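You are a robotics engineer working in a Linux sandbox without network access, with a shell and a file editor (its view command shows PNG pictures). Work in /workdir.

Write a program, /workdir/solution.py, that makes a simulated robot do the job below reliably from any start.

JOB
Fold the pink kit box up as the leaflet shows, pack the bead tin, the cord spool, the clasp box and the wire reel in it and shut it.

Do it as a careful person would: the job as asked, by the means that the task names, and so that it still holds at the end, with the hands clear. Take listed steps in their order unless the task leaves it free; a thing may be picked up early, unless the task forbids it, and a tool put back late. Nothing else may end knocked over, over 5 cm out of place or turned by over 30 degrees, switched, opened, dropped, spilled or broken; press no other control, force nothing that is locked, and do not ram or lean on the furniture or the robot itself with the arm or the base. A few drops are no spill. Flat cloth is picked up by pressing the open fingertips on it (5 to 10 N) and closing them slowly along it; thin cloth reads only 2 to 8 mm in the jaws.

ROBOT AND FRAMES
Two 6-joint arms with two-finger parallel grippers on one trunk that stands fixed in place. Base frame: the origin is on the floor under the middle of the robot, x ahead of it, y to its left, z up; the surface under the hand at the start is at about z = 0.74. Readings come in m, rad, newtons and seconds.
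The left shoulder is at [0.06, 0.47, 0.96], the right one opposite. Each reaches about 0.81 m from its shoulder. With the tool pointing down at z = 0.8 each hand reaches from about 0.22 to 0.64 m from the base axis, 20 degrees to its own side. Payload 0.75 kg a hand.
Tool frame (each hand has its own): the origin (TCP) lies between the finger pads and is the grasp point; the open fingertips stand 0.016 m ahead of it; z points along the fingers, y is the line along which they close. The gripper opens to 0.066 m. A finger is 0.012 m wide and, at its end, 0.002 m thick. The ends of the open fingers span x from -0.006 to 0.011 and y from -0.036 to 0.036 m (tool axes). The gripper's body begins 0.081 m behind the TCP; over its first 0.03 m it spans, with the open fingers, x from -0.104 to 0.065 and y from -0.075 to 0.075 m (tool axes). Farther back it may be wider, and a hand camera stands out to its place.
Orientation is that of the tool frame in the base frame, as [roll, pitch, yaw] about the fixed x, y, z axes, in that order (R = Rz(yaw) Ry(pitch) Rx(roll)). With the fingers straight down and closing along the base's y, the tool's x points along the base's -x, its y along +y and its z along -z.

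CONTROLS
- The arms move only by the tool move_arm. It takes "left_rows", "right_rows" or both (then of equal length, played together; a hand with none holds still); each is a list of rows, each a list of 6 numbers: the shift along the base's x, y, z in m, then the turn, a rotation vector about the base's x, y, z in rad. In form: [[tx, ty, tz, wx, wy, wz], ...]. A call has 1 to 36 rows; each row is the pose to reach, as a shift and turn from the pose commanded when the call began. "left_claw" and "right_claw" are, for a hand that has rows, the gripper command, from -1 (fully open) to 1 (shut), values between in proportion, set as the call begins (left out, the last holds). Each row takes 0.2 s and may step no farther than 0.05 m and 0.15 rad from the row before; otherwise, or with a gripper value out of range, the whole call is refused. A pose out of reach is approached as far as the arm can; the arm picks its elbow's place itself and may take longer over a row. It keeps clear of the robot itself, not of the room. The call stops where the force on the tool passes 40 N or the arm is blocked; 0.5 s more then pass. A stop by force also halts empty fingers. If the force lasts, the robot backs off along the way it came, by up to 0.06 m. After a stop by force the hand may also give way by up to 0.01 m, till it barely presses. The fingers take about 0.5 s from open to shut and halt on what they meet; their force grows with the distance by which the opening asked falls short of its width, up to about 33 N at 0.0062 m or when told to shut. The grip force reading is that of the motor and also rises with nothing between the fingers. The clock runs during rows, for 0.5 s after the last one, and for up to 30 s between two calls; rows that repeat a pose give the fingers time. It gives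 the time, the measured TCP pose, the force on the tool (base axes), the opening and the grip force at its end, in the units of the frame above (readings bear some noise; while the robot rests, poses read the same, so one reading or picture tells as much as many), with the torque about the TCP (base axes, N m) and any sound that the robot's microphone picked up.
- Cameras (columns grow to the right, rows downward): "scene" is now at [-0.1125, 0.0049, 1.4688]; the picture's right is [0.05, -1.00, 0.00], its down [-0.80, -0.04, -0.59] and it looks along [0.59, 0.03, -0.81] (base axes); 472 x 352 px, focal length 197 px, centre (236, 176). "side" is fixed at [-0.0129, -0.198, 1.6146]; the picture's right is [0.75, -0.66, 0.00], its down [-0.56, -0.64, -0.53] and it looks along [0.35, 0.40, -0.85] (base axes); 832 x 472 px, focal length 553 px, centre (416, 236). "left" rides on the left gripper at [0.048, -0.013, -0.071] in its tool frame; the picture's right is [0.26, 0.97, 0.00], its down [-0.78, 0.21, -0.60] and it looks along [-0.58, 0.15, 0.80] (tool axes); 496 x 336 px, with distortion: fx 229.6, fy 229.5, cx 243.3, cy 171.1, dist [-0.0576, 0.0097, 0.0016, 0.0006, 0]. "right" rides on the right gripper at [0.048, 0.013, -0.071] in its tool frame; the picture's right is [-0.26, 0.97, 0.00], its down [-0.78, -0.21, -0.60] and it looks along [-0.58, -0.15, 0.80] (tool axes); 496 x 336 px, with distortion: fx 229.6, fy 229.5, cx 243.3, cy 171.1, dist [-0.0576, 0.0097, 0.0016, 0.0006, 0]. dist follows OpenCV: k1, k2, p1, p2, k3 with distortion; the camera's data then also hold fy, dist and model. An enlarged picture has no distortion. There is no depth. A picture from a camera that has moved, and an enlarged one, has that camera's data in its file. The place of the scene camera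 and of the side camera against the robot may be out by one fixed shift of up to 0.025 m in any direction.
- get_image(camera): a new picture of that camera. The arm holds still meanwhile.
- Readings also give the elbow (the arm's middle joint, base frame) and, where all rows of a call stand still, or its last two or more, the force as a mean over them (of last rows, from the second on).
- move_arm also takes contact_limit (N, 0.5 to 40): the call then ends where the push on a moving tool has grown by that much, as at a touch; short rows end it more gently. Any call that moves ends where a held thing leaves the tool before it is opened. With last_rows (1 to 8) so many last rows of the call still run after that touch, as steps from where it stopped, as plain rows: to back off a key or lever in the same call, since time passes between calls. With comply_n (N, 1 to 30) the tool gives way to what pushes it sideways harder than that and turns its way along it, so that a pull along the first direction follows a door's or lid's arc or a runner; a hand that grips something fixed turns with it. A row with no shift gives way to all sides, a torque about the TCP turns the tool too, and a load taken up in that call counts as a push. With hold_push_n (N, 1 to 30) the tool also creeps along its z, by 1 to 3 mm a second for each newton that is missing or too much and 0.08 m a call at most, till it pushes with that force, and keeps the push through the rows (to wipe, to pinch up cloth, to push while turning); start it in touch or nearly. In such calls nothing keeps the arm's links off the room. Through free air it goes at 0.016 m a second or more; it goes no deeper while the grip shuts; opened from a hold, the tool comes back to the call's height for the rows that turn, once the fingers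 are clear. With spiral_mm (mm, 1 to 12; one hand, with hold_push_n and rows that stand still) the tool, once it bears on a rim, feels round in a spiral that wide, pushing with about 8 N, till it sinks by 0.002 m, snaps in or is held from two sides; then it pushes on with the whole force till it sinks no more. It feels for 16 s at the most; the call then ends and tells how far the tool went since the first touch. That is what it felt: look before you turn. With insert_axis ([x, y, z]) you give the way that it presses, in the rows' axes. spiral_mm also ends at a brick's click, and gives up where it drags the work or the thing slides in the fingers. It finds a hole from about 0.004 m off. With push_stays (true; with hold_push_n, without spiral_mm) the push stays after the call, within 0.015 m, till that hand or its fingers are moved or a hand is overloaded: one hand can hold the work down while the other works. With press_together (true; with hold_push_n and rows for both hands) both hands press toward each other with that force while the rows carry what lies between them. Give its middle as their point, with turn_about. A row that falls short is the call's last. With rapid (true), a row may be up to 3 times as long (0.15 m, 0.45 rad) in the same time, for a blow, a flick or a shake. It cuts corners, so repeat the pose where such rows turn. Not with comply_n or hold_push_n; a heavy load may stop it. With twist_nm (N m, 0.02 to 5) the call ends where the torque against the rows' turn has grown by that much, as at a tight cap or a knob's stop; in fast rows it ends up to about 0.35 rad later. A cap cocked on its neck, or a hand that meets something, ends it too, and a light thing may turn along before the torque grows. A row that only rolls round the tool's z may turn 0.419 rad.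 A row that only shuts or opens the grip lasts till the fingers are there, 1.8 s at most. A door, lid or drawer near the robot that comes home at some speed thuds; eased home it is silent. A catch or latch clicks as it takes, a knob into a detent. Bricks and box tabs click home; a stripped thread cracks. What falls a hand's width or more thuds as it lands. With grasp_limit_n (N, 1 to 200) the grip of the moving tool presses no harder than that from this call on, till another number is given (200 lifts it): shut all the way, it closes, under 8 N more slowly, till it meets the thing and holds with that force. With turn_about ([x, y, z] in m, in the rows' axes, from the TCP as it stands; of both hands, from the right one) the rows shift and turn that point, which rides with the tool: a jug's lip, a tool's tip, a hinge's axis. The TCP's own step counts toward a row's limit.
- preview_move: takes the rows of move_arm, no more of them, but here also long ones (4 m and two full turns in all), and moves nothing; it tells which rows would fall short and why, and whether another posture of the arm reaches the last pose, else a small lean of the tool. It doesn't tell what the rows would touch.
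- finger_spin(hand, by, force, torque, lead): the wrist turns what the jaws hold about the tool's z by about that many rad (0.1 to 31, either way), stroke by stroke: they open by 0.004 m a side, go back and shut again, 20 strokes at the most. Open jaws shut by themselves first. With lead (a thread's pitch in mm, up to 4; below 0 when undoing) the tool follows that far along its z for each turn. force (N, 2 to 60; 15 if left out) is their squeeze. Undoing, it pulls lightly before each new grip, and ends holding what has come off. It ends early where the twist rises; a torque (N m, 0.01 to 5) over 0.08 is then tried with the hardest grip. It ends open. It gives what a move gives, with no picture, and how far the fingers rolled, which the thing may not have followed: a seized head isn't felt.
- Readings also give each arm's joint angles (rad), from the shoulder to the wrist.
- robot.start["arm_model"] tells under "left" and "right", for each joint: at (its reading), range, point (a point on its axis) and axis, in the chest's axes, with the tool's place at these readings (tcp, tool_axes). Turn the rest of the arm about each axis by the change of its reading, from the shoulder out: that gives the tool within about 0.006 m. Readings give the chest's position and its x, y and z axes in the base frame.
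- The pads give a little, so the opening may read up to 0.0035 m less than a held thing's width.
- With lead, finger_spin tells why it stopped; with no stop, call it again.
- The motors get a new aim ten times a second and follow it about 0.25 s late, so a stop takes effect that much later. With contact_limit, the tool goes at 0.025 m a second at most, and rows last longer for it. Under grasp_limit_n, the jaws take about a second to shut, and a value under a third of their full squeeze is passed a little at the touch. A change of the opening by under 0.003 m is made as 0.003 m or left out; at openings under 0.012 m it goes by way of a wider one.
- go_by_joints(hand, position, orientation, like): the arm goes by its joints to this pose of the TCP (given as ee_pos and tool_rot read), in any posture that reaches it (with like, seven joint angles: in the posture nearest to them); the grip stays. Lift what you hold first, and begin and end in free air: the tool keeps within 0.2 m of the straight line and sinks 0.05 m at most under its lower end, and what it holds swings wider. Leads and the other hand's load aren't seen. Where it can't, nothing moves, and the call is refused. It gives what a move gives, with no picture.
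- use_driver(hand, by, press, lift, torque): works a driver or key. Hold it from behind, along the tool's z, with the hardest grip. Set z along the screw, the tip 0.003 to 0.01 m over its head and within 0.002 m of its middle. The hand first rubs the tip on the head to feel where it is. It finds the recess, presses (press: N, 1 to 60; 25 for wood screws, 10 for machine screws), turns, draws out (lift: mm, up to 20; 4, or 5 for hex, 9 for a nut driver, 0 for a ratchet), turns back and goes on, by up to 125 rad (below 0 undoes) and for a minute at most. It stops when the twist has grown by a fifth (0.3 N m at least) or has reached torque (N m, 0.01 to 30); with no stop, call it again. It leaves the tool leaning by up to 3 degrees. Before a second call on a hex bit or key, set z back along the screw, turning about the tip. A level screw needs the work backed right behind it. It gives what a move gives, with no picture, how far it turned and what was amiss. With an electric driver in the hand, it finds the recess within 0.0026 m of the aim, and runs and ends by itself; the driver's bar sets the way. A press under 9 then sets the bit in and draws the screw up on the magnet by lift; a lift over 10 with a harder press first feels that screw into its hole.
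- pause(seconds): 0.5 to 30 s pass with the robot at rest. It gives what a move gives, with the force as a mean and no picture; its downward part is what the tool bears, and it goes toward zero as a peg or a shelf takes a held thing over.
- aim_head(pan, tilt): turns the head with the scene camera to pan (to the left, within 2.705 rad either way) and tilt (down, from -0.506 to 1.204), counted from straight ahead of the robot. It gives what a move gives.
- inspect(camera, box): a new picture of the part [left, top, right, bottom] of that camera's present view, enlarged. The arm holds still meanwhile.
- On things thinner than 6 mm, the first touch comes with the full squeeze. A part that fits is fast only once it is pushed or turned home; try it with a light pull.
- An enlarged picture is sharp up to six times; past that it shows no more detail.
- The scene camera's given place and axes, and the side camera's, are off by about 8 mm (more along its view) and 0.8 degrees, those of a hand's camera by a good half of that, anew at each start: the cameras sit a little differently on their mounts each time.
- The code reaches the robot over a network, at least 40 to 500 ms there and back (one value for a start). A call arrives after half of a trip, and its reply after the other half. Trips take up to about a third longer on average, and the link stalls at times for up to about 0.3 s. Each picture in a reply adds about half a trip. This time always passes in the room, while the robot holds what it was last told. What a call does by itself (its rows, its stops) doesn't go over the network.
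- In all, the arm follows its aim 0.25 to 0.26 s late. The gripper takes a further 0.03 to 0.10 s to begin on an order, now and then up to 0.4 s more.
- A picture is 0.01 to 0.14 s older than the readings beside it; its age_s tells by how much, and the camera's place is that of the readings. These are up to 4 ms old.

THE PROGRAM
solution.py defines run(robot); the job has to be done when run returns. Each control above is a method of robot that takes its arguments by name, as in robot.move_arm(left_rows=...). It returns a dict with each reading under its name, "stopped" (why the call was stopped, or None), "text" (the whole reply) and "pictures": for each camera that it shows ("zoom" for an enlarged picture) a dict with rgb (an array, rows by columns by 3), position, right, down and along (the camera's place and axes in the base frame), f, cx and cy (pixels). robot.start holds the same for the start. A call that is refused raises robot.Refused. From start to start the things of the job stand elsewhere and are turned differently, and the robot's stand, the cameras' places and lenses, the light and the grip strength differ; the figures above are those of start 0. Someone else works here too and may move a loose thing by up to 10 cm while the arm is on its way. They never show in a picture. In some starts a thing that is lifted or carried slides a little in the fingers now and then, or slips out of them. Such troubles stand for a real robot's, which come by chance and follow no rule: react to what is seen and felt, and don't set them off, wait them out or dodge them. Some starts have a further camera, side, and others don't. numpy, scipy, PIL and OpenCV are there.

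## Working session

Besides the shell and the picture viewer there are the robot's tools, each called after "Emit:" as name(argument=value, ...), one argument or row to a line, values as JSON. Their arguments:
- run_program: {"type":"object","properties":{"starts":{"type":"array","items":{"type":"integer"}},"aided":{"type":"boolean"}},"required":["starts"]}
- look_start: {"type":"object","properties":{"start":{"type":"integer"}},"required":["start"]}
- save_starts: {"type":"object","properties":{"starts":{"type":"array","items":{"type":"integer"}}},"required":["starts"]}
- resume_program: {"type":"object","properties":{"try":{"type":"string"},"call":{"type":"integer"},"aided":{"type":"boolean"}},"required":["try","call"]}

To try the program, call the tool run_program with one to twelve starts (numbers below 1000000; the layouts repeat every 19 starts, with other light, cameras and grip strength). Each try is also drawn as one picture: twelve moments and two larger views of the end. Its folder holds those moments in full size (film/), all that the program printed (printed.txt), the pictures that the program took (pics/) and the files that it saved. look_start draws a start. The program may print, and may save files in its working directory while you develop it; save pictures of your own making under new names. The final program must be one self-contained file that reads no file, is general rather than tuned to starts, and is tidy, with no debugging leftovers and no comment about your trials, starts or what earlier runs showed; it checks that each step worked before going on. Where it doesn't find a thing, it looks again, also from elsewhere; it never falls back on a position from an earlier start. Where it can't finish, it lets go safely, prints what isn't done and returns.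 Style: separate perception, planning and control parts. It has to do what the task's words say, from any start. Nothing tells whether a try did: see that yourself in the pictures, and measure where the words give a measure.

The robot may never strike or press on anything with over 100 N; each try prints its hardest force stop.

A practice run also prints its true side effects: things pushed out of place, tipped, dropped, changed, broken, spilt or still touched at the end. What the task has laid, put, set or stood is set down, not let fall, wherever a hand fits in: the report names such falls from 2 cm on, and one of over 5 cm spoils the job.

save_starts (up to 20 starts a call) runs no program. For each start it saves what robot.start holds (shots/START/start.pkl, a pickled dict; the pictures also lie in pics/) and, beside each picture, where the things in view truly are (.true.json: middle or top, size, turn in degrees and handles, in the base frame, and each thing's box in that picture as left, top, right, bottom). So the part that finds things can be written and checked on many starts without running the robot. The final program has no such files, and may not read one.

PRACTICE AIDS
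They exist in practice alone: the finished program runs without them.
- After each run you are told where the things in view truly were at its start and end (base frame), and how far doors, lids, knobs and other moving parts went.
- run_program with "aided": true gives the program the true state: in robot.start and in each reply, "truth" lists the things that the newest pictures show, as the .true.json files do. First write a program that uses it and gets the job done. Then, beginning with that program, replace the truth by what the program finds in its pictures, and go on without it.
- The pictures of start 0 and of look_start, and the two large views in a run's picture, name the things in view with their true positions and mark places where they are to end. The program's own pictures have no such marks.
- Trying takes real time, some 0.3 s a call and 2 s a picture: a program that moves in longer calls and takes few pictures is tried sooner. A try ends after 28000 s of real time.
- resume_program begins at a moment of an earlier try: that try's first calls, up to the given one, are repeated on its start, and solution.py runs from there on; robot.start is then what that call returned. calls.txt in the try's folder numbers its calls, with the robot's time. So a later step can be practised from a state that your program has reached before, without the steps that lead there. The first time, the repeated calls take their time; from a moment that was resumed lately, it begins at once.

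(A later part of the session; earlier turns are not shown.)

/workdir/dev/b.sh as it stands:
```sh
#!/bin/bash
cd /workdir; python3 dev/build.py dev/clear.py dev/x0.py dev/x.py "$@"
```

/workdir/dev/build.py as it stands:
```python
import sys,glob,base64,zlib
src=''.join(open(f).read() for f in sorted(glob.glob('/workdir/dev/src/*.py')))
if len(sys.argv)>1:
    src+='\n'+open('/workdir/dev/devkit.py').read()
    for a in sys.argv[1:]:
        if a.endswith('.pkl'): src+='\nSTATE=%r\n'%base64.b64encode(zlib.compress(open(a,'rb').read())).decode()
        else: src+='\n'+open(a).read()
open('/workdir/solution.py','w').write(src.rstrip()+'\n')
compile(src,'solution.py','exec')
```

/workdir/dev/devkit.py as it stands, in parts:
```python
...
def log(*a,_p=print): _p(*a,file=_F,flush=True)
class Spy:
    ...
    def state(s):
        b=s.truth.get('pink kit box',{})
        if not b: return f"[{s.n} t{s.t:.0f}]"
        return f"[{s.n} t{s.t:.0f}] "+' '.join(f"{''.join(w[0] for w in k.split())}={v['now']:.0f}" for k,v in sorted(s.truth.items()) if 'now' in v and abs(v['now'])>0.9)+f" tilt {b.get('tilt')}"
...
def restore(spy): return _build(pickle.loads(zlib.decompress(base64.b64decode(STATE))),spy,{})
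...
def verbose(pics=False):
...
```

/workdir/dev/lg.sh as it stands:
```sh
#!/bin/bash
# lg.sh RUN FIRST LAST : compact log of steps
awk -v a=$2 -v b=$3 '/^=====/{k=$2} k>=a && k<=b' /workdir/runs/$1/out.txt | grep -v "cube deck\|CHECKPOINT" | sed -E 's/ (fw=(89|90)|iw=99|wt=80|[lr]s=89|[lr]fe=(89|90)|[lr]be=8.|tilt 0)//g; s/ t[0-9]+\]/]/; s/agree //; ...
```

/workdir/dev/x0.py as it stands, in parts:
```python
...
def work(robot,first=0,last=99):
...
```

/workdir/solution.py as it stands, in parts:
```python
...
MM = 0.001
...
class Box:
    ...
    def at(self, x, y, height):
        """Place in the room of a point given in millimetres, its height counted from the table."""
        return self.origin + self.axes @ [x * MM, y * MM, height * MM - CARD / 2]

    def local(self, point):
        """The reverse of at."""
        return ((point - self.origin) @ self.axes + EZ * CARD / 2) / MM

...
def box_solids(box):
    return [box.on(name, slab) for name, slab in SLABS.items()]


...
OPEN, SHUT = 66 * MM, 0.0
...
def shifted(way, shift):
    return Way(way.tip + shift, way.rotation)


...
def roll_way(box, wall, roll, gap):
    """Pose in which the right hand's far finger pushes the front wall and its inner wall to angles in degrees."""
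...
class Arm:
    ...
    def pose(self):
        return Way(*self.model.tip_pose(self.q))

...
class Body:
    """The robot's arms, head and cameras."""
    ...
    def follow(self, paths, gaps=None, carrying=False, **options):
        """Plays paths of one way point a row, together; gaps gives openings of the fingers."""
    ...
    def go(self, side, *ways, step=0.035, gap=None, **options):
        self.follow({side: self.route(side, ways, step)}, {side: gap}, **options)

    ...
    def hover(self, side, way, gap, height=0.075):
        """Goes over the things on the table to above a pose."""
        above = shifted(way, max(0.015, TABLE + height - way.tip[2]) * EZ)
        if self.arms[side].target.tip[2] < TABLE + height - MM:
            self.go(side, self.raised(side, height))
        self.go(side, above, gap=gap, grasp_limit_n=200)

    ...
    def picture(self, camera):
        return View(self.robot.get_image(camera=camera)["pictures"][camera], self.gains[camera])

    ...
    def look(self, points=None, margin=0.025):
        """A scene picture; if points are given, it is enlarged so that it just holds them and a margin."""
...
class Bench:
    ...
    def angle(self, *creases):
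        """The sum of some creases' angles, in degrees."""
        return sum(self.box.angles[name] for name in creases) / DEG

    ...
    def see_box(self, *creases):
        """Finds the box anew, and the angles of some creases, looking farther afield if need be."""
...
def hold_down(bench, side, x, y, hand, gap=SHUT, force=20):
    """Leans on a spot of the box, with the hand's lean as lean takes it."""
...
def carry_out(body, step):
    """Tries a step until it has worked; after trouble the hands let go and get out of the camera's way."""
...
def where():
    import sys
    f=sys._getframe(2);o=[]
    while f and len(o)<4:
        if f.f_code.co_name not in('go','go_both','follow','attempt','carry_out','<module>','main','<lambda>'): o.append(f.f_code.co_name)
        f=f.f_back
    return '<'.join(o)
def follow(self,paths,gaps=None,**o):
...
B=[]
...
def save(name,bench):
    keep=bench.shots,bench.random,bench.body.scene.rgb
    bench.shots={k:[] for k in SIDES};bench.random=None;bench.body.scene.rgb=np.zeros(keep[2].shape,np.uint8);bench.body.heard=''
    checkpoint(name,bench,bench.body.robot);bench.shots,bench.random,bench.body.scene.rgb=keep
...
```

```bash
cd /workdir/dev/src; cat 75_fold.py 90_run.py; cat ../x0.py
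```

```text
# ======================================================================== the job: folding
# Folded card springs back to a little over half of its angle, so most creases are pushed far past square.

BLADE_GAP, BLADE_TILT = 56 * MM, 50
BLADE_SPINS = {"left": -8, "right": 180}
LIFTING_GRIPS = {side: (10 * sign, 90 * sign) for side, sign in SIDES.items()}
# An ear is first pushed low and near its end, where it folds sooner than its side wall tips.
EAR_KEYS = {"front": [(30, -118, 100, 20, -100, -90), (70, -113, 106, 20, -65, -160), (100, -111, 110, 23, -25, -180)],
            "back": [(35, 115, 100, 28, -85, 90), (110, 111, 110, 20, -125, 90)]}
KEPT = 0.58
TRAY = {"front wall": 89.5, "wall top": 80, "inner wall": 99, "left side": 89, "right side": 89,
        "left front ear": 90, "right front ear": 90}


def lift_by_ear(bench, side):
    """Pinches a front ear of the flat box by its edges and raises it; gives the pose in which to let go."""
    body = bench.body
    way = Way(bench.box.at(-127.5, 109.7 * SIDES[side], 0), lean(bench.box))
    body.hover(side, way, 42 * MM)
    bench.check_box()
    aim = body.line_up(side, shifted(way, 0.006 * EZ))
    body.go(side, shifted(aim, -0.007 * EZ), step=0.002)
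    require(28 * MM < body.grip(side, SHUT, 10) < 39 * MM, "the ear was missed")
    body.go(side, shifted(way, 0.034 * EZ), step=0.005)
    return shifted(way, 0.010 * EZ)


def lift_by_side(bench, side, x, rise, place):
    """Brings the box to a place by a standing side wall and raises its front; gives the pose in which to let go."""
    body, box, sign = bench.body, bench.box, SIDES[side]

    def grip(box):
        return Way(box.on(side + " side", MM * np.array([x, 110 * sign, 0])),
                   lean(box, 90 - bench.angle(side + " side"), -90 * sign))

    def lifted(box, share):
        rolled = swung(grip(box), box.at(x, 86.5 * sign, 0), -sign * 3 * DEG * box.axes[:, 0])
        return swung(rolled, box.at(290, 0, 0), share * rise / ((290 - x) * MM) * box.axes[:, 1])
    above = shifted(grip(box), -0.035 * grip(box).rotation[:, 2])
    body.hover(side, above, 24 * MM)
    bench.check_box()
    body.go(side, above, grip(box), step=0.012)
    require(body.grip(side, SHUT, 20) > MM, "the side wall was missed")
    bench.box = bench.box_at(*place)
    body.go(side, lifted(box, 0.2), lifted(bench.box, 1), step=0.005)
    return lifted(bench.box, 0.25)


def take_box(bench, side, way):
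    """Grips the tray's double front wall."""
    bench.body.hover(side, way, 24 * MM)
    bench.check_box()
    bench.body.go(side, way, step=0.012)
    require(5 * MM < bench.body.grip(side, SHUT, 25) < 14 * MM, "the front wall was missed")


def carry_by_front(bench, side, place):
    take_box(bench, side, front_grip(bench.box, *LIFTING_GRIPS[side]))
    box = bench.box = bench.box_at(*place)
    way = front_grip(box, *LIFTING_GRIPS[side])
    raised = swung(shifted(way, 0.010 * EZ), box.at(-73, 0, 10), -4 * DEG * box.axes[:, 1])
    bench.body.go(side, shifted(bench.body.arms[side].target, 0.006 * EZ), raised, step=0.008)
    return swung(way, box.at(-73, 0, 0), -2 * DEG * box.axes[:, 1])


def lift_by_front(bench, side, place):
    """Brings the tray to a place and raises the lid off the table; gives the pose in which to let go.

    Where the hand does not reach the tray, the other one first brings it nearer.
    """
    body, other = bench.body, OTHER[side]
    if not comfortable(body.arms[side].model.solve(*front_grip(bench.box, *LIFTING_GRIPS[side], 75)[:2])):
        set_down(body, other, carry_by_front(bench, other, NEAR))
        body.park(other)
        bench.see_box()
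    return carry_by_front(bench, side, place)


def set_down(body, side, release):
    body.go(side, release, step=0.006)
    body.grip(side, max(body.arms[side].gap + 7 * MM, 20 * MM))
    body.go(side, shifted(release, -0.04 * release.rotation[:, 2]), step=0.012)


def hold_down(bench, side, x, y, hand, gap=SHUT, force=20):
    """Leans on a spot of the box, with the hand's lean as lean takes it."""
    bench.body.hover(side, Way(bench.box.at(x, y, 3), lean(bench.box, *hand)), gap)
    before = bench.box
    bench.see_box()
    require(np.linalg.norm(bench.box.at(x, y, 0) - before.at(x, y, 0)) < 0.02, "the box has moved")
    bench.body.press({side: Way(bench.box.at(x, y, 3), lean(bench.box, *hand))}, force)


def get_under(bench, side, panel, keys, lift, hold):
    """Slides a fingertip under a panel; the other hand raises the box for that if need be, and then holds it down.

    Gives the stroke, and the angle on it at which the fingertip is.
    """
    body, helper = bench.body, OTHER[side]
    start = max(0, bench.box.angles[panel] - 25 * DEG)
    release = None if start else lift()
    stroke = Stroke(bench.box, panel, keys, BLADE_GAP)
    under = shifted(stroke.way(start), 5 * MM * EZ)
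    before = shifted(under, 0.03 * SIDES[side] * bench.box.axes[:, 1])
    body.hover(side, before, BLADE_GAP)
    body.go(side, shifted(before, 0.012 * EZ))
    require(start or body.arms[helper].gap > MM, "the box slipped")
    body.go(side, before, under, step=0.006)
    if release:
        set_down(body, helper, release)
        bench.expect({panel: 7 * MM / stroke.radius / DEG})
    hold_down(bench, helper, *hold)
    bench.see_box(panel)
    stroke = Stroke(bench.box, panel, keys, BLADE_GAP)
    require(np.linalg.norm((stroke.way(start).tip - under.tip)[:2]) < 0.02, "the box has moved")
    return stroke, start + 6 * MM / stroke.radius


def crease(bench, side, stroke, start, angle, most):
    """Pushes a panel round to an angle with up to most newtons, lets the crease set and backs off."""
    body, arm = bench.body, bench.body.arms[side]
    end, push = stroke.angle_for(angle), stroke.spring * angle
    bench.expect({stroke.name: KEPT * angle / DEG})
    body.follow({side: stroke.arc(start, end, push)})
    for _ in range(7):
        lack = angle - stroke.pushed(arm.pose)
        if lack < 2 * DEG or push >= most:
            break
        q, aim = arm.drive(stroke.way(end, 1))
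        give = stroke.way(end, 1).force @ arm.model.tip_jacobian(q) @ aim
        push = min(push + min(lack * stroke.radius / give, 6), most)
        body.follow({side: [stroke.way(end, push)]})
    body.wait(5)
    body.follow({side: [arm.target._replace(force=arm.target.force * share) for share in (0.6, 0.3)]
                 + stroke.arc(end, stroke.angle_for(0.45 * angle) - 5 * DEG)})


def raise_wall(bench, wall, keys, lift, hold, angle):
    """Folds the front or back wall up by the panel beyond it, which stays in line with it."""
    body = bench.body
    stroke, start = get_under(bench, "right", wall, keys, lift, hold)
    bench.expect({wall: angle / 2 / DEG})
    body.follow({"right": stroke.arc(start, angle, 2)})
    body.wait(4)
    body.follow({"right": stroke.arc(angle, 42 * DEG)})
    body.go("right", shifted(body.arms["right"].target, -0.07 * bench.box.axes[:, 1]), PARK["right"])
    body.unpress("left")
    body.park("left")


def stands(bench, panel, least):
    bench.see_box(panel)
    return bench.angle(panel) > least


def fold_side(bench, side):
    body, helper, sign = bench.body, OTHER[side], SIDES[side]
    slide_tray(bench, TRAY_PLACES[side])
    if bench.angle(helper + " side") < 30:
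        lift = partial(lift_by_ear, bench, helper)
    else:
        lift = partial(lift_by_side, bench, helper, -52, 44 * MM, TRAY_PLACES[side])
    keys = [(angle, -5, y * sign, BLADE_TILT, -90 * sign, BLADE_SPINS[side]) for angle, y in ((55, 120), (70, 125.5))]
    crease(bench, side, *get_under(bench, side, side + " side", keys, lift, (0, -5 * sign, (30, 90 * sign))),
           147 * DEG, 26)
    bench.expect({f"{side} {end} ear": -14 for end in ("front", "back")})
    body.go(side, body.raised(side, 0.09))
    body.unpress(helper)
    body.park()


def open_ears(bench, side):
    """Looks at a standing side's ears; gives those that are not folded in."""
    bench.see_box(side + " side")
    bench.see_ears(side)
    return [ear for ear in (side + " back ear", side + " front ear") if bench.angle(ear) < 65]


def fold_ears(bench, side):
    body, helper, sign = bench.body, OTHER[side], SIDES[side]
    slide_tray(bench, TRAY_PLACES[side])
    ears = open_ears(bench, side)
    hold_down(bench, helper, 0, -22 * sign, (30, 90 * sign))
    for ear in ears:
        bench.see_box(side + " side")
        yielding = bench.box.folded({side + " side": bench.box.angles[side + " side"] - 11 * DEG})
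        stroke = Stroke(yielding, ear, np.array(EAR_KEYS[ear.split()[1]]) * [1, 1, sign, 1, sign, sign])
        start = stroke.angle_for(yielding.angles[ear]) - 10 * DEG
        body.hover(side, stroke.way(start), SHUT)
        body.go(side, stroke.way(start), step=0.012)
        crease(bench, side, stroke, start, 138 * DEG, 6)
        body.go(side, body.raised(side))
    body.unpress(helper)
    body.park()


def raise_front(bench):
    slide_tray(bench, MIDDLE)
    keys = [(angle, -156, -66, BLADE_TILT, toward, toward + 90) for angle, toward in ((0, 115), (23, 92))]
    raise_wall(bench, "front wall", keys, partial(lift_by_side, bench, "left", -42, 28 * MM, MIDDLE),
               (14, 18, (30, -130), SHUT, 24), 88 * DEG)


def roll_front(bench):
    """Rolls the inner wall over the ears, pinches it to the front wall and rocks it till its tabs click."""
    body, arm = bench.body, bench.body.arms["right"]
    require(bench.angle("wall top") < 30, "the rolled front wall has sprung back")
    slide_tray(bench, MIDDLE, 0.04)
    hold_down(bench, "left", 14, 12, (30, -130), SHUT, 24)
    bench.see_box("front wall")
    box, start, gap = bench.box, bench.angle("front wall"), 43 * MM
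    before = shifted(roll_way(box, start, 0, SHUT), -0.008 * box.axes[:, 0])
    body.hover("right", before, SHUT, 0.115)
    body.go("right", before, step=0.012)
    body.follow({"right": [roll_way(box, wall, 0, SHUT) for wall in np.linspace(start, 78, 8)]})
    body.go("right", roll_way(box, 78, 0, gap), step=0.008, gap=gap)
    bench.expect(TRAY)
    body.follow({"right": [roll_way(box, min(angle, 91), max(angle - 91, 0), gap) for angle in range(81, 212, 5)]})
    for roll, gap in ((140, 33 * MM), (160, 23 * MM)):
        body.go("right", roll_way(box, 91, roll, gap), step=0.004, gap=gap)
    body.go("right", Way(box.at(-63, -30, 14), arm.target.rotation), step=0.003)
    body.heard = ""
    body.grip("right", SHUT)
    for most in (9, 9, 12, 12, 15):
        body.go("right", *(Way(box.at(-67.5, -30, 15), lean(box, most * share / 3, 0, 270))
                           for share in (1, 2, 3, 3, 2, 1, 0, -1.3, 0)))
        if body.heard.count("click") >= 2:
            break
    body.grip("right", 24 * MM)
    body.park("right")
    body.unpress("left")
    body.park("left")


def fold_on_lid(bench, side, panel, keys, angle, place, hold):
    body, helper, sign = bench.body, OTHER[side], SIDES[side]
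    x, y, tilt, toward = hold
    crease(bench, side, *get_under(bench, side, panel, keys, partial(lift_by_front, bench, helper, place),
                                   (x, y, (tilt, toward, toward + 180), 50 * MM)), angle, 20)
    body.go(side, shifted(body.arms[side].target, 0.035 * sign * bench.box.axes[:, 1]), step=0.012)
    body.go(side, body.raised(side, 0.09))
    body.unpress(helper)
    body.park()


def fold_flap(bench):
    """The flap is left well short of square, so that its spring holds the shut lid."""
    keys = [(angle, x, -54, BLADE_TILT, 112, 202) for angle, x in ((20, 281), (60, 283))]
    fold_on_lid(bench, "right", "lid flap", keys, 98 * DEG, FLAP_PLACE, (185, -10, 36, -35))


def fold_wing(bench, side):
    sign = SIDES[side]
    keys = [(angle, 197, y * sign, BLADE_TILT, -90 * sign, BLADE_SPINS[side]) for angle, y in ((55, 108), (70, 113.5))]
    fold_on_lid(bench, side, side + " lid wing", keys, 150 * DEG, WING_PLACES[side], (178, -12 * sign, 30, 90 * sign))


def raise_back(bench):
    """Turns the lid up like a page, so that the back wall folds up with it."""
    keys = [(angle, 160, -69, BLADE_TILT, 90, spin) for angle, spin in ((10, 180), (85, 265))]
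    raise_wall(bench, "back wall", keys, partial(lift_by_front, bench, "left", PACKING_PLACE),
               (-8, 5, (20, -90, 90), 50 * MM), 90 * DEG)


# ======================================================================== the job: its steps in order

# A step without a check of its own is done when its act comes to its end.
Step = namedtuple("Step", "what act check tries", defaults=(None, 4))


def steps(bench):
    def folding(what, act, panel, least, *arguments):
        return Step(what, partial(act, bench, *arguments), partial(stands, bench, panel, least))

    def measuring(count):
        return [Step(f"measure the {side} arm", partial(calibrate, bench, side, count)) for side in SIDES]
    return [Step("find the box and the goods board", partial(get_bearings, bench)),
            *measuring(5),
            Step("push the goods board aside", partial(push_board_aside, bench)),
            Step("bring the flat box to the middle", partial(centre_blank, bench)),
            *measuring(8),
            *(folding(f"fold the {side} side up", fold_side, side + " side", 78, side) for side in ("right", "left")),
            *(Step(f"fold the {side} ears in", partial(fold_ears, bench, side),
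                   lambda side=side: not open_ears(bench, side)) for side in SIDES),
            folding("fold the front wall up", raise_front, "front wall", 30),
            folding("roll the inner wall over and lock it", roll_front, "front wall", 80),
            folding("fold the lid's flap up", fold_flap, "lid flap", 33),
            *(folding(f"fold the lid's {side} wing up", fold_wing, side + " lid wing", 82, side)
              for side in ("right", "left")),
            folding("fold the back wall up", raise_back, "back wall", 28),
            Step("pack the " + ", the ".join(GOODS), partial(pack, bench), tries=8),
            Step("shut the lid", partial(shut_lid, bench), partial(is_shut, bench)),
            Step("put the goods board back", partial(return_board, bench)),
            Step("leave the lid shut", lambda: is_shut(bench) or shut_lid(bench), partial(is_shut, bench), 2)]


def carry_out(body, step):
    """Tries a step until it has worked; after trouble the hands let go and get out of the camera's way."""
    def attempt(action):
        try:
            return True, action()
        except (Failed, body.robot.Refused) as trouble:
            print(f"Trouble trying to {step.what}: {trouble}")
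            body.let_go()
            return False, None
    for _ in range(step.tries):
        ended, _ = attempt(step.act)
        if attempt(step.check)[1] if step.check else ended:
            return True
    return False


def run(robot):
    body = Body(robot)
    job = steps(Bench(body))
    for number, step in enumerate(job):
        if not carry_out(body, step):
            print("Not done: " + "; ".join(left.what for left in job[number:]))
            return
    print("The box is folded, packed and shut.")
def true_pose(T):
    K=[k for k in T if k in PANELS and PANELS[k].parent=='floor']
    if len(K)<2: return None
    A,B=np.array([PANELS[k].pivot[:2] for k in K]),np.array([T[k]['pivot'][:2] for k in K])
    a,b=A-A.mean(0),B-B.mean(0);yaw=np.arctan2((a[:,0]*b[:,1]-a[:,1]*b[:,0]).sum(),(a*b).sum())
    return Box(*(B.mean(0)-turn(EZ*yaw)[:2,:2]@A.mean(0)),yaw)
def mine(bench,p):
    t,m=bench.gauge;return m.at(*t.local(np.array(p,float)))
def _wrap(owner,name,after,failed=None):
    f=getattr(owner,name) if isinstance(owner,type) else globals()[name]
    def g(*a,**k):
        r=f(*a,**k)
        try: after(r,*a)
        except Exception as e: log('   (log error)',name,repr(e))
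        return r
    setattr(owner,name,g) if isinstance(owner,type) else globals().__setitem__(name,g)
B=[]
def short(k): return ''.join(w[0] for w in k.split())
def _blank(r,self):
    R=self.body.robot
    if R.truth:
        self.body.look();t=true_pose(R.truth)
        if t: self.gauge=(t,self.box);DECK[0]=self.box.x-t.x
    log('blank',round(self.box.x/MM,1),round(self.box.y/MM,1),round(self.box.yaw/DEG,1),R.state(),'spot',self.spot(0,0)/MM)
_wrap(Bench,'see_blank',_blank)
def _fit(r,view,guess,creases):
    R=B[0].body.robot;b=r[0];t=true_pose(R.truth);e=''
    if t and hasattr(B[0],'gauge'): g,m=B[0].gauge;e=f"err {(b.origin-mine(B[0],t.origin))[:2]/MM} {(b.yaw-t.yaw+g.yaw-m.yaw)/DEG:.1f}"
    log(f"box {b.x/MM:.0f} {b.y/MM:.0f} {b.yaw/DEG:.1f} agree {r[1]:.2f}",*[f"{short(n)}:{b.angles[n]/DEG:.0f}" for n in creases],e,R.state())
    pickle.dump(dict(n=R.n,axes=view.axes,position=view.position,guess=_plain(Box(guess.x,guess.y,guess.yaw,guess.angles)),creases=creases,truth=R.truth),open(f'fit_{R.n:03d}.pkl','wb'))
_wrap(None,'fit_box',_fit)
_wrap(None,'ear_angle',lambda r,v,b,ear:log('ear',short(ear),round(r/DEG)))
_wrap(None,'calibrate_arm',lambda n,model,mount,shots:log('cal',model.side,n,len(shots),model.error/ERROR_SPREAD))
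def _board(r,*a):
    t=B[0].body.robot.truth.get('goods board',{})
    log('board',r[0].xy/MM,round(r[0].yaw/DEG),f'agree {r[1]:.2f}',t.get('centre'),t.get('yaw'),f'[{B[0].body.robot.n}]')
_wrap(None,'fit_board',_board)
_wrap(Bench,'see_goods',lambda r,s:log('goods',*[(s.box.local(np.append(g.xy,g.foot)).round(),round(g.yaw/DEG)) for n,g in sorted(s.goods.items())],f'[{s.body.robot.n}]'))
_wrap(Bench,'see_good_below',lambda r,s,n:log('below',n,s.box.local(np.append(s.goods[n].xy,0)).round()[:2],round(float(find_good.score),2)))
_wrap(Body,'grip',lambda r,s,side,gap,*a:gap or log('grip',side,round(r/MM,1),f'[{s.robot.n}]'))
_wrap(Body,'press',lambda r,s,ways,f:log('press',*[f"{h} z{(s.arms[h].pose.tip[2]-TABLE)/MM:.1f}" for h in ways]))
_print=print
def print(*a): _print(*a);log('PRINT',*a,f'[{B[0].body.robot.n}]')
def save(name,bench):
    keep=bench.shots,bench.random,bench.body.scene.rgb
    bench.shots={k:[] for k in SIDES};bench.random=None;bench.body.scene.rgb=np.zeros(keep[2].shape,np.uint8);bench.body.heard=''
    checkpoint(name,bench,bench.body.robot);bench.shots,bench.random,bench.body.scene.rgb=keep
def work(robot,first=0,last=99):
    if first: bench=restore(robot);bench.random=np.random.default_rng(1)
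    else: bench=Bench(Body(robot))
    B.append(bench)
    for k,step in list(enumerate(steps(bench)))[first:last]:
        if k>=7: save(k,bench)
        log('=====',k,step.what,f'[{robot.n} t{robot.t:.0f}]')
        if not carry_out(bench.body,step): print('NOT DONE',step.what);return
    print('DONE')
```

```bash
cd /workdir; sed -n '337,352p' runs/075_start11/calls.txt | cut -c1-260; echo; sed -n '294,308p' runs/075_start18/calls.txt | cut -c1-260; grep -n "def roll_front" -A32 dev/src_067/*.py | cut -d- -f3- | cut -c1-160
```

```text
337 723.7 s move_arm
338 725.5 s move_arm
339 728.0 s move_arm
340 729.4 s move_arm
341 735.7 s move_arm
342 737.1 s move_arm
343 738.4 s move_arm
344 739.7 s move_arm
345 741.5 s move_arm
346 745.8 s move_arm
347 747.4 s go_by_joints
348 749.4 s move_arm
349 752.5 s move_arm
350 754.1 s go_by_joints
351 754.4 s inspect
352 756.0 s move_arm

294 555.3 s move_arm
295 557.0 s move_arm
296 559.2 s move_arm
297 560.5 s move_arm
298 566.6 s move_arm
299 567.8 s move_arm
300 568.9 s move_arm
301 570.1 s move_arm
302 572.0 s move_arm
303 574.4 s move_arm
304 576.9 s move_arm
305 578.1 s move_arm
306 582.2 s move_arm
307 583.8 s move_arm
308 586.9 s move_arm
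dev/src_067/75_fold.py:142:def roll_front(bench):
    """Rolls the inner wall over the ears, pinches it to the front wall and rocks it till its tabs click."""
    body, box, arm = bench.body, bench.box, bench.arms["right"]
    start, gap = box.angles["front wall"] / DEG, 43 * MM
    before = shifted(roll_way(box, start, 0, SHUT), -0.008 * box.axes[:, 0])
    bench.hover("right", before, SHUT, 0.115)
    body.go("right", before, step=0.012)
    body.follow({"right": [roll_way(box, wall, 0, SHUT) for wall in np.linspace(start, 78, 8)]})
    body.go("right", roll_way(box, 78, 0, gap), step=0.008, gap=gap)
    body.follow({"right": [roll_way(box, min(angle, 91), max(angle - 91, 0), gap) for angle in range(81, 212, 5)]})
    for roll, gap in ((140, 33 * MM), (160, 23 * MM)):
        body.go("right", roll_way(box, 91, roll, gap), step=0.004, gap=gap)
    body.go("right", Way(box.at(-63, -30, 14), arm.target.rotation), step=0.003)
    body.heard = ""
    body.grip("right", SHUT)
    for _ in range(3):
        body.go("right", *(Way(box.at(-67.5, -30, 15), lean(box, tilt, 0, 270)) for tilt in (3, 6, 9, 9, 6, 3, 0, -4, 0)))
        if body.heard.count("click") >= 2:
            break
    body.grip("right", 24 * MM)
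    bench.park("right")
    bench.unpress("left")
    bench.park("left")
    bench.box = box.folded(TRAY)
    bench.see_box()


def take_box(bench, side, way):
    """Grips the tray's double front wall."""
    bench.hover(side, way, 24 * MM)
    bench.body.go(side, way, step=0.012)
    if not 5 * MM < bench.body.grip(side, SHUT, 25) < 14 * MM:
        raise Failed("the front wall was missed")
```

```bash
cd /workdir; cat dev/devkit.py | cut -c1-220; cat dev/pc.py
```

```text
import pickle,base64,zlib,traceback,time
np.set_printoptions(precision=1,suppress=True,linewidth=170)
_F=open('out.txt','w')
def log(*a,_p=print): _p(*a,file=_F,flush=True)
class Spy:
    def __init__(s,r,n=0): s.r=r;s.n=n;s.start=r.start;s.Refused=r.Refused;s.truth={};s.t=0
    def __getattr__(s,k):
        f=getattr(s.r,k)
        def g(**kw):
            s.n+=1;r=f(**kw);s.t=r.get('t',s.t);s.last=r
            if k in('inspect','get_image'): s.truth={t['name'].replace('pink kit box ',''):t for t in r.get('truth',[])}
            else:
                for l in r['text'].split('\n'):
                    if not l.startswith(('t:','left_','right_','chest','head','left joints','right joints','stops so far')): log('   >>',s.n,l)
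            return r
        return g
    def state(s):
        b=s.truth.get('pink kit box',{})
        if not b: return f"[{s.n} t{s.t:.0f}]"
        return f"[{s.n} t{s.t:.0f}] "+' '.join(f"{''.join(w[0] for w in k.split())}={v['now']:.0f}" for k,v in sorted(s.truth.items()) if 'now' in v and abs(v['now'])>0.9)+f" tilt {b.get('tilt')}"
def _plain(o):
    if type(o).__module__ in('builtins','numpy') or isinstance(o,np.generic):
        if isinstance(o,dict): return {k:_plain(v) for k,v in o.items()}
        if type(o) in(list,tuple): return type(o)(_plain(v) for v in o)
        return o
    if isinstance(o,Spy): return {'__spy__':o.n}
    if isinstance(o,tuple): return {'__nt__':type(o).__name__,'v':[_plain(v) for v in o]}
    return {'__cls__':type(o).__name__,'id':id(o),'d':_plain(o.__dict__)}
def _build(o,spy,memo):
    if isinstance(o,dict):
        if '__spy__' in o: spy.n=o['__spy__'];return spy
        if '__nt__' in o: return globals()[o['__nt__']](*[_build(v,spy,memo) for v in o['v']])
        if '__cls__' in o:
            if o['id'] not in memo:
                x=memo[o['id']]=object.__new__(globals()[o['__cls__']]);x.__dict__.update(_build(o['d'],spy,memo))
            return memo[o['id']]
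        return {k:_build(v,spy,memo) for k,v in o.items()}
    if type(o) in(list,tuple): return type(o)(_build(v,spy,memo) for v in o)
    return o
def checkpoint(name,obj,spy):
    pickle.dump(_plain(obj),open(f'ck_{name}.pkl','wb'));log('CHECKPOINT',name,'call',spy.n)
def restore(spy): return _build(pickle.loads(zlib.decompress(base64.b64decode(STATE))),spy,{})
def run(robot):
    try: main(Spy(robot))
    except Exception: log(traceback.format_exc());print('EXC')
def verbose(pics=False):
    f=Body.play
    def play(self,aims,o,c):
        try: return f(self,aims,o,c)
        finally:
            R=self.robot;b=B[0].box
            log('     .',R.n,where(),*[f"{s[0]} {b.local(self.arms[s].pose.tip)} e{(self.arms[s].pose.tip-self.arms[s].target.tip)@b.axes/MM} g{self.arms[s].gap/MM:.0f} q{np.round(R.last[s+'_joint angles'],1).tolist()}" 
            if pics: self.look(np.vstack(box_solids(b)))
    Body.play=play
exec(open('/workdir/dev/data.py').read())
# pc.py RUN call ... (film frames as fNN)
if os.path.exists("/workdir/dev/m.png"): os.remove("/workdir/dev/m.png")
ims=[];L=[];w=380
for a in sys.argv[1:]:
    if 'start' in a: run=a;P=callpics(a)
    elif a[0]=='w': w=int(a[1:])
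    else:
        f=glob.glob(f'/workdir/runs/{run}/film/{a[1:]}_*')[0] if a[0]=='f' else P[max(k for k in P if k<=int(a))]
        ims.append(np.array(Image.open(f).convert('RGB')));L.append(run[-3:]+' '+a)
sheet(ims,min(len(ims),1140//w),w,L)
```

```bash
cd /workdir; grep -n "log('     \.'" dev/devkit.py | cut -c200-500; grep CHECKPOINT runs/075_start11/out.txt | tail -1; cat > dev/x.py <<'E'
def main(robot):
    verbose(True);work(robot,12,13)
E
cat > /tmp/p.py <<'E'
s=open('/workdir/dev/x0.py').read()
s=s.replace("        if not carry_out(bench.body,step):","        if TRIES: step=step._replace(tries=TRIES[0])\n        if not carry_out(bench.body,step):").replace("B=[]\n","B=[];TRIES=[]\n")
open('/workdir/dev/x0.py','w').write(s)
E
python3 /tmp/p.py; sed -i 's/verbose(True)/TRIES.append(1);verbose(True)/' dev/x.py; dev/b.sh runs/075_start11/ck_12.pkl; python3 -m py_compile solution.py && echo ok
```

```text
 angles'],1).tolist()}" for s in aims])
CHECKPOINT 12 call 329
ok
```

Emit:
resume_program(
  try="075_start11",
  call=329,
  aided=true,
)

```text
start 11: the program ran to its end; ended at 762 s after 37 calls; force stops 1, the hardest at 42 N; side effects: kit board was pushed out of place; picture: runs/076_start11/film.png
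truly, at the start (base frame, m): pink kit box middle [0.321, 0.228, 0.741], turned -68.0 degrees; bead tin middle [0.398, -0.135, 0.759], turned -67.0 degrees; pink kit box inside top [0.323, 0.228, 0.743], turned -68.0 degrees; cord spool middle [0.367, -0.061, 0.759], turned -67.0 degrees; clasp box middle [0.293, -0.092, 0.759], turned -67.0 degrees; wire reel middle [0.324, -0.166, 0.758], turned -67.0 degrees; goods board middle [0.345, -0.113, 0.745], turned -67.0 degrees; pink kit box right side middle [0.362, 0.125, 0.741], turned to 0.0 degrees (shut 90.0, open 0.0); pink kit box right front ear middle [0.271, 0.089, 0.741], turned to -0.0 degrees (shut 90.0, open 0.0); pink kit box front wall middle [0.233, 0.193, 0.741], turned to -0.0 degrees (shut 90.0, open 0.0); pink kit box wall top middle [0.208, 0.183, 0.741], turned to -0.0 degrees (shut 90.0, open 0.0); pink kit box right back ear middle [0.45, 0.16, 0.741], turned to 0.0 degrees (shut 90.0, open 0.0); pink kit box back wall middle [0.41, 0.263, 0.741], turned to -0.0 degrees (shut 90.0, open 0.0); pink kit box inner wall middle [0.183, 0.173, 0.741], turned to 0.0 degrees (shut 90.0, open 0.0); pink kit box left side middle [0.281, 0.33, 0.741], turned to 0.0 degrees (shut 90.0, open 0.0); pink kit box left front ear middle [0.19, 0.294, 0.741], turned to -0.0 degrees (shut 90.0, open 0.0)
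truly, at the end (base frame, m): pink kit box middle [0.398, 0.011, 0.742], turned -89.0 degrees; bead tin middle [0.457, -0.401, 0.759], turned -68.0 degrees; pink kit box inside top [0.4, 0.011, 0.743], turned -89.0 degrees; cord spool middle [0.427, -0.327, 0.759], turned -68.0 degrees; clasp box middle [0.353, -0.358, 0.759], turned -68.0 degrees; wire reel middle [0.383, -0.431, 0.758], turned -68.0 degrees; goods board middle [0.405, -0.379, 0.745], turned -68.0 degrees; kit box leaflet middle [0.58, 0.65, 0.873], turned -84.0 degrees; pink kit box left side middle [0.397, 0.099, 0.765], turned to 86.3 degrees (shut 90.0, open 0.0); pink kit box left front ear middle [0.329, 0.069, 0.767], turned to 90.2 degrees (shut 90.0, open 0.0); pink kit box right side middle [0.399, -0.077, 0.765], turned to 88.1 degrees (shut 90.0, open 0.0); pink kit box right front ear middle [0.332, -0.048, 0.766], turned to 94.2 degrees (shut 90.0, open 0.0)
truly, parts that move: pink kit box right side turns from 90 (shut) to 0 (open) degrees: 0 at the start, 0 to 148.6 on the way, 88.1 at the end; pink kit box right front ear turns from 90 (shut) to 0 (open) degrees: -0 at the start, -36.4 to 160.3 on the way, 94.2 at the end; pink kit box front wall turns from 90 (shut) to 0 (open) degrees: -0 at the start, -0 to 93.4 on the way, 53.4 at the end; pink kit box wall top turns from 90 (shut) to 0 (open) degrees: -0 at the start, -0.1 to 64.3 on the way, 33.8 at the end; pink kit box right back ear turns from 90 (shut) to 0 (open) degrees: 0 at the start, -36.4 to 154.5 on the way, 89 at the end; pink kit box back wall turns from 90 (shut) to 0 (open) degrees: -0 at the start, -0.4 to 1.8 on the way, 0 at the end; pink kit box inner wall turns from 90 (shut) to 0 (open) degrees: 0 at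 the start, 0 to 35.5 on the way, 17.2 at the end; pink kit box left side turns from 90 (shut) to 0 (open) degrees: 0 at the start, -0.2 to 145.9 on the way, 86.3 at the end
Trouble trying to roll the inner wall over and lock it: a move was cut short: stopped in row 2 (right hand): the force on the tool passed its limit at 42 N (the readings are from after the stop); the commanded pose is now the measured one
NOT DONE roll the inner wall over and lock it
```

```bash
cd /workdir; grep -v "cube deck" runs/076_start11/out.txt | sed -E 's/ q\[.*//' | cut -c1-170 | head -40; ls runs/076_start11/pics | head -30 | tr '\n' ' '
```

```text
CHECKPOINT 12 call 329
===== 12 roll the inner wall over and lock it [329 t0]
     . 330 hover<hold_down<roll_front<work l [14.  12.8 73.1] e[-0.   0.8 -1.9] g0
box 399 20 -1.7 agree 0.88 err [ 1.1 -0.7] 0.0 [332 t713] fw=51 iw=1 lbe=84 lfe=90 ls=80 rbe=89 rfe=94 rs=82 wt=1 tilt 0
     . 333 press<g<hold_down<roll_front l [14.6 13.  12.2] e[ 0.6  1.  -0.8] g0
     . 335 press<g<hold_down<roll_front l [15.4 11.9  6.2] e[ 1.4 -0.1  3.2] g0
     . 337 press<g<hold_down<roll_front l [16.1 11.7  5.2] e[ 0.7 -0.1 -1. ] g0
     . 339 press<g<hold_down<roll_front l [16.2 11.7  5.2] e[ 0.1 -0.  -0. ] g0
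press left z5.2
box 400 20 -1.7 agree 0.88 fw:51 err [ 1.7 -0.8] -0.1 [341 t721] fw=50 iw=1 lbe=84 lfe=90 ls=80 rbe=89 rfe=94 rs=82 wt=1 tilt 0
     . 342 hover<roll_front<work<run r [-151.9  -31.8  114.7] e[-0.1 -1.8 -0.3] g0
     . 344 roll_front<work<run<_run_code r [-152.2  -31.4   64.4] e[-0.4 -1.4 -1.7] g0
     . 346 roll_front<work<run<_run_code r [-99.1 -30.8  86.5] e[ 4.  -0.8  2.9] g0
     . 348 roll_front<work<run<_run_code r [-119.6  -32.    84.4] e[ 5.1 -2.   0.7] g43
     . 350 roll_front<work<run<_run_code r [-57.6 -30.8  56. ] e[ 2.9 -0.8 21.6] g42
     . 352 roll_front<work<run<_run_code r [-54.3 -30.6  51.3] e[ 7.8 -0.6 26. ] g33
   >> 354 stopped in row 2 (right hand): the force on the tool passed its limit at 42 N (the readings are from after the stop); the commanded pose is now the measured one
     . 354 roll_front<work<run<_run_code r [-55.  -29.4  51.2] e[0. 0. 0.] g33
PRINT Trouble trying to roll the inner wall over and lock it: a move was cut short: stopped in row 2 (right hand): the force on the tool passed its limit at 42 N (the rea
     . 356 let_go<work<run<_run_code r [-54.2 -23.8 102.5] e[ 1.5  6.2 11.3] g30
     . 358 park<let_go<work<run r [-108.9 -298.   209.9] e[2.1 5.4 9.9] g30
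     . 361 let_go<work<run<_run_code l [36.2 10.6 70.8] e[  7.8 -16.9  29.6] g0
     . 363 park<let_go<work<run l [-117.6  238.   233. ] e[  9.8 -18.4  33. ] g0
box 416 22 -0.1 agree 0.84 fw:51 err [1.8 0.1] -0.1 [366 t761] lfe=90 ls=86 rfe=94 rs=88 tilt 0
PRINT NOT DONE roll the inner wall over and lock it [366]
375_zoom.json 375_zoom.png 377_zoom.json 377_zoom.png 378_zoom.json 378_zoom.png 380_zoom.json 380_zoom.png 382_zoom.json 382_zoom.png 384_zoom.json 384_zoom.png 386_zoom.json 386_zoom.png 387_zoom.json 387_zoom.png 389_zoom.json 389_zoom.png 391_zoom.json 391_zoom.png 393_zoom.json 393_zoom.png 395_zoom.json 395_zoom.png 398_zoom.json 398_zoom.png 400_zoom.json 400_zoom.png 402_zoom.json 402_zoom.png 
```

```bash
cd /workdir; python3 dev/pc.py 076_start11 349 351 353 366 w560
```

```text
(no output)
```

View /workdir/dev/m.png

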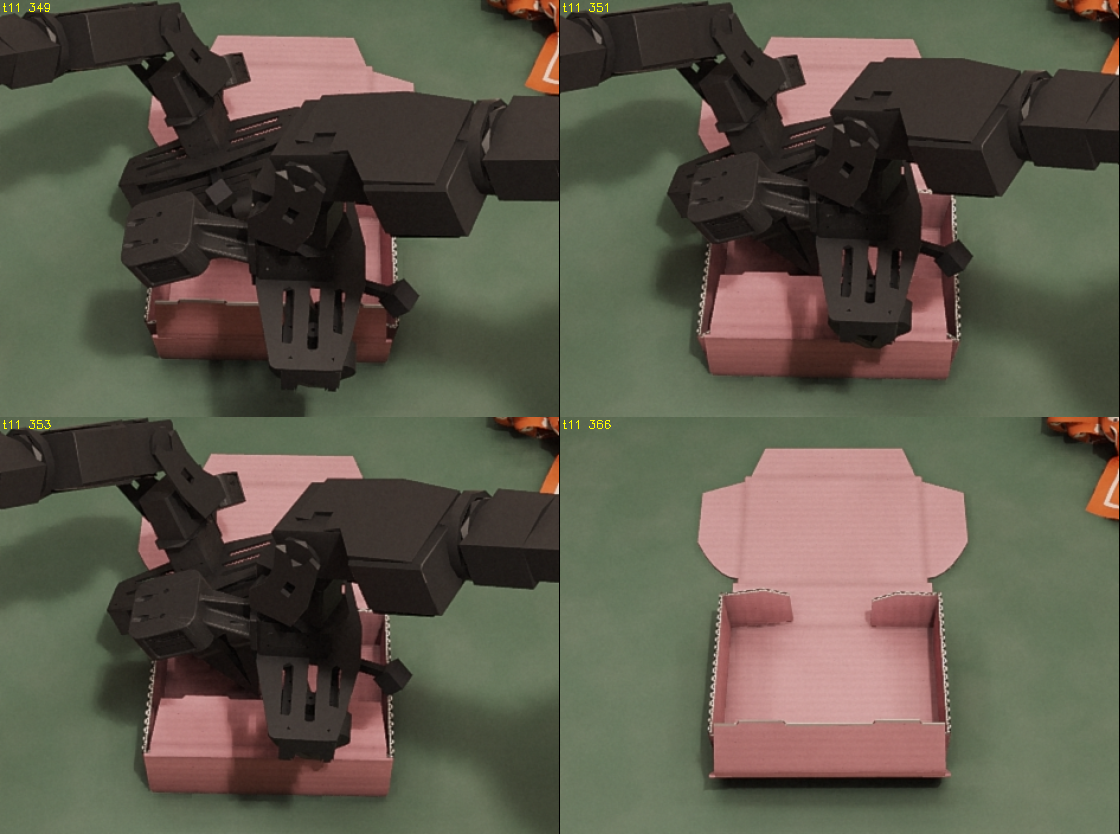

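```bash
cd /workdir; cat > /tmp/p.py <<'E'
s=open('/workdir/dev/devkit.py').read()
i=s.index("def verbose")
s=s[:i]+'''def verbose(pics=False,q=False):
    f=Body.play
    def play(self,aims,o,c):
        try: return f(self,aims,o,c)
        finally:
            R=self.robot;b=B[0].box
            T=[f"{s[0]} {b.local(self.arms[s].pose.tip)} e{(self.arms[s].pose.tip-self.arms[s].target.tip)@b.axes/MM} g{self.arms[s].gap/MM:.0f} F{(np.array(R.last[s+'_ft_force'])@b.axes).round()}"+(f" q{np.round(R.last[s+'_joint angles'],1).tolist()}" if q else '') for s in aims]
            n=R.n
            if pics: self.look(np.vstack(box_solids(b)));T.append(R.state())
            log(' .',n,where().split('<')[0],*T)
    Body.play=play
'''
open('/workdir/dev/devkit.py','w').write(s)
E
python3 /tmp/p.py
cat > dev/x.py <<'E'
def main(robot):
    bench=restore(robot);B.append(bench)
    body, arm = bench.body, bench.body.arms["right"]
    hold_down(bench, "left", 14, 12, (30, -130), SHUT, 24)
    bench.see_box("front wall")
    box, start, gap = bench.box, bench.angle("front wall"), 43 * MM
    before = shifted(roll_way(box, start, 0, SHUT), -0.008 * box.axes[:, 0])
    body.hover("right", before, SHUT, 0.115)
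    body.go("right", before, step=0.012)
    body.follow({"right": [roll_way(box, wall, 0, SHUT) for wall in np.linspace(start, 78, 8)]})
    body.go("right", roll_way(box, 78, 0, gap), step=0.008, gap=gap)
    save('up',bench)
    verbose(True)
    W=[roll_way(box, min(angle, 91), max(angle - 91, 0), gap) for angle in range(81, 212, 5)]
    for a,b in ((0,6),(6,11),(11,15),(15,18),(18,21),(21,24),(24,27)):
        body.follow({"right": W[a:b]})
    body.look([box.at(-60,80,45)],0.03)
    body.look([box.at(-60,-80,45)],0.03)
    body.picture('right');body.picture('left')
E
dev/b.sh runs/075_start11/ck_12.pkl; python3 -m py_compile solution.py && echo ok
```

```text
ok
```

Emit:
resume_program(
  try="075_start11",
  call=329,
  aided=true,
)

```text
start 11: the program ran to its end; ended at 746 s after 29 calls; force stops 0; side effects: kit board was pushed out of place; kit box is still touched; kit box inner is still touched; picture: runs/077_start11/film.png
truly, at the start (base frame, m): pink kit box middle [0.321, 0.228, 0.741], turned -68.0 degrees; bead tin middle [0.398, -0.135, 0.759], turned -67.0 degrees; pink kit box inside top [0.323, 0.228, 0.743], turned -68.0 degrees; cord spool middle [0.367, -0.061, 0.759], turned -67.0 degrees; clasp box middle [0.293, -0.092, 0.759], turned -67.0 degrees; wire reel middle [0.324, -0.166, 0.758], turned -67.0 degrees; goods board middle [0.345, -0.113, 0.745], turned -67.0 degrees; pink kit box right side middle [0.362, 0.125, 0.741], turned to 0.0 degrees (shut 90.0, open 0.0); pink kit box right front ear middle [0.271, 0.089, 0.741], turned to -0.0 degrees (shut 90.0, open 0.0); pink kit box front wall middle [0.233, 0.193, 0.741], turned to -0.0 degrees (shut 90.0, open 0.0); pink kit box wall top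 middle [0.208, 0.183, 0.741], turned to -0.0 degrees (shut 90.0, open 0.0); pink kit box right back ear middle [0.45, 0.16, 0.741], turned to 0.0 degrees (shut 90.0, open 0.0); pink kit box back wall middle [0.41, 0.263, 0.741], turned to -0.0 degrees (shut 90.0, open 0.0); pink kit box inner wall middle [0.183, 0.173, 0.741], turned to 0.0 degrees (shut 90.0, open 0.0); pink kit box left side middle [0.281, 0.33, 0.741], turned to 0.0 degrees (shut 90.0, open 0.0); pink kit box left front ear middle [0.19, 0.294, 0.741], turned to -0.0 degrees (shut 90.0, open 0.0)
truly, at the end (base frame, m): pink kit box middle [0.382, 0.01, 0.741], turned -91.0 degrees; pink kit box inside top [0.384, 0.01, 0.743], turned -91.0 degrees; cord spool middle [0.427, -0.327, 0.759], turned -68.0 degrees; clasp box middle [0.353, -0.358, 0.759], turned -68.0 degrees; wire reel middle [0.383, -0.431, 0.758], turned -68.0 degrees; pink kit box wall top middle [0.315, 0.011, 0.79], turned to 58.1 degrees (shut 90.0, open 0.0); pink kit box inner wall middle [0.341, 0.01, 0.791], turned to 31.8 degrees (shut 90.0, open 0.0); pink kit box front wall middle [0.311, 0.011, 0.765], turned to 92.5 degrees (shut 90.0, open 0.0); pink kit box right front ear middle [0.327, -0.053, 0.767], turned to 120.4 degrees (shut 90.0, open 0.0); pink kit box left back ear middle [0.454, 0.071, 0.767], turned to 84.0 degrees (shut 90.0, open 0.0); pink kit box back wall middle [0.477, 0.008, 0.741], turned to 0.0 degrees (shut 90.0, open 0.0); pink kit box left side middle [0.383, 0.099, 0.765], turned to 84.2 degrees (shut 90.0, open 0.0); pink kit box right back ear middle [0.45, -0.054, 0.767], turned to 89.1 degrees (shut 90.0, open 0.0); pink kit box left front ear middle [0.328, 0.074, 0.767], turned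 to 117.7 degrees (shut 90.0, open 0.0); pink kit box right side middle [0.381, -0.079, 0.765], turned to 84.3 degrees (shut 90.0, open 0.0); pink kit box lid middle [0.567, 0.007, 0.741], turned to -0.0 degrees (shut 90.0, open 0.0)
truly, parts that move: pink kit box right side turns from 90 (shut) to 0 (open) degrees: 0 at the start, 0 to 84.3 on the way, 84.3 at the end; pink kit box right front ear turns from 90 (shut) to 0 (open) degrees: -0 at the start, -0 to 125.4 on the way, 120.4 at the end; pink kit box front wall turns from 90 (shut) to 0 (open) degrees: -0 at the start, -0 to 94.1 on the way, 92.5 at the end; pink kit box wall top turns from 90 (shut) to 0 (open) degrees: -0 at the start, -0 to 61.4 on the way, 58.1 at the end; pink kit box right back ear turns from 90 (shut) to 0 (open) degrees: 0 at the start, 0 to 89.1 on the way, 89.1 at the end; pink kit box back wall turns from 90 (shut) to 0 (open) degrees: -0 at the start, -0 to -0 on the way, 0 at the end; pink kit box inner wall turns from 90 (shut) to 0 (open) degrees: 0 at the start, 0 to 31.8 on the way, 31.8 at the end; pink kit box left side turns from 90 (shut) to 0 (open) degrees: 0 at the start, 0 to 84.2 on the way, 84.2 at the end
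```

```bash
cd /workdir; grep -v "cube deck" runs/077_start11/out.txt | sed -E 's/ [lr]be=[0-9]+//g; s/ tilt 0//; s/ +/ /g' | cut -c1-170 | tail -8; for s in 1 3 8 13; do grep -E "fw=(4|5)[0-9]" runs/067_start$s/out.txt | tail -1 | grep -oE "(fw|.fe|.be|[lr]s)=[0-9]+" | tr '\n' ' '; echo; done; for s in 15 4; do dev/lg.sh 075_start$s 12 12 120 | tail -5; done
```

```text
CHECKPOINT up call 340
 . 341 run r [-83.8 -31.9 85.8] e[ 4.6 -1.9 0.9] g43 F[-6. -5. 1.] [342 t731] fw=92 iw=9 lfe=102 ls=80 rfe=106 rs=82 wt=10
 . 343 run r [-69.9 -31.7 79.1] e[ 1.9 -1.7 0.8] g43 F[-7. -7. 3.] [344 t734] fw=94 iw=12 lfe=116 ls=80 rfe=125 rs=82 wt=27
 . 345 run r [-61.9 -31.3 70.8] e[ 1.5 -1.3 1.4] g43 F[-5. -4. 5.] [346 t736] fw=94 iw=12 lfe=116 ls=79 rfe=125 rs=81 wt=46
 . 347 run r [-58. -31.1 62.7] e[ 1.3 -1.1 1.5] g43 F[-5. -7. 6.] [348 t738] fw=94 iw=12 lfe=115 ls=80 rfe=123 rs=81 wt=60
 . 349 run r [-57.1 -31.1 59.9] e[ 0.3 -1.1 7.7] g43 F[ -6. -11. 15.] [350 t740] fw=94 iw=16 lfe=117 ls=81 rfe=120 rs=81 wt=61
 . 351 run r [-56.7 -31. 57.5] e[ 1.1 -1. 14.4] g42 F[-3. -9. 25.] [352 t742] fw=94 iw=24 lfe=117 ls=82 rfe=120 rs=82 wt=59
 . 353 run r [-56.5 -30.9 55.6] e[ 3.9 -0.9 21.2] g42 F[ -3. -11. 31.] [354 t744] fw=93 iw=31 lfe=118 ls=83 rfe=120 rs=83 wt=56
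fw=49 lbe=85 lfe=88 ls=82 rbe=88 rfe=86 rs=83 

fw=50 lbe=86 lfe=88 ls=84 rbe=91 rfe=88 rs=84 
fw=49 lbe=84 lfe=89 ls=84 rbe=82 rfe=88 rs=85 
press left z5.9
box 376 -3 -2.3 0.91 fw:51 err [ 0.7 -0.7] 0.0 [327] fw=50 iw=1 lfe=93 ls=81 rbe=90 rfe=91 rs=83 wt=1
grip right 19.2 [336]
 >> 338 heard: click, click
box 376 -3 -2.3 0.92 fw:90 err [0.4 0. ] -0.1 [343] rbe=90
press left z5.2
box 395 7 -2.2 0.91 fw:52 err [1.1 0.2] -0.3 [290] fw=50 iw=1 ls=85 rs=84 wt=1
grip right 18.3 [299]
 >> 300 heard: click, click
box 395 8 -2.2 0.91 fw:90 err [1.1 0.5] -0.4 [305]grep: runs/067_start3/out.txt: No such file or directory
```

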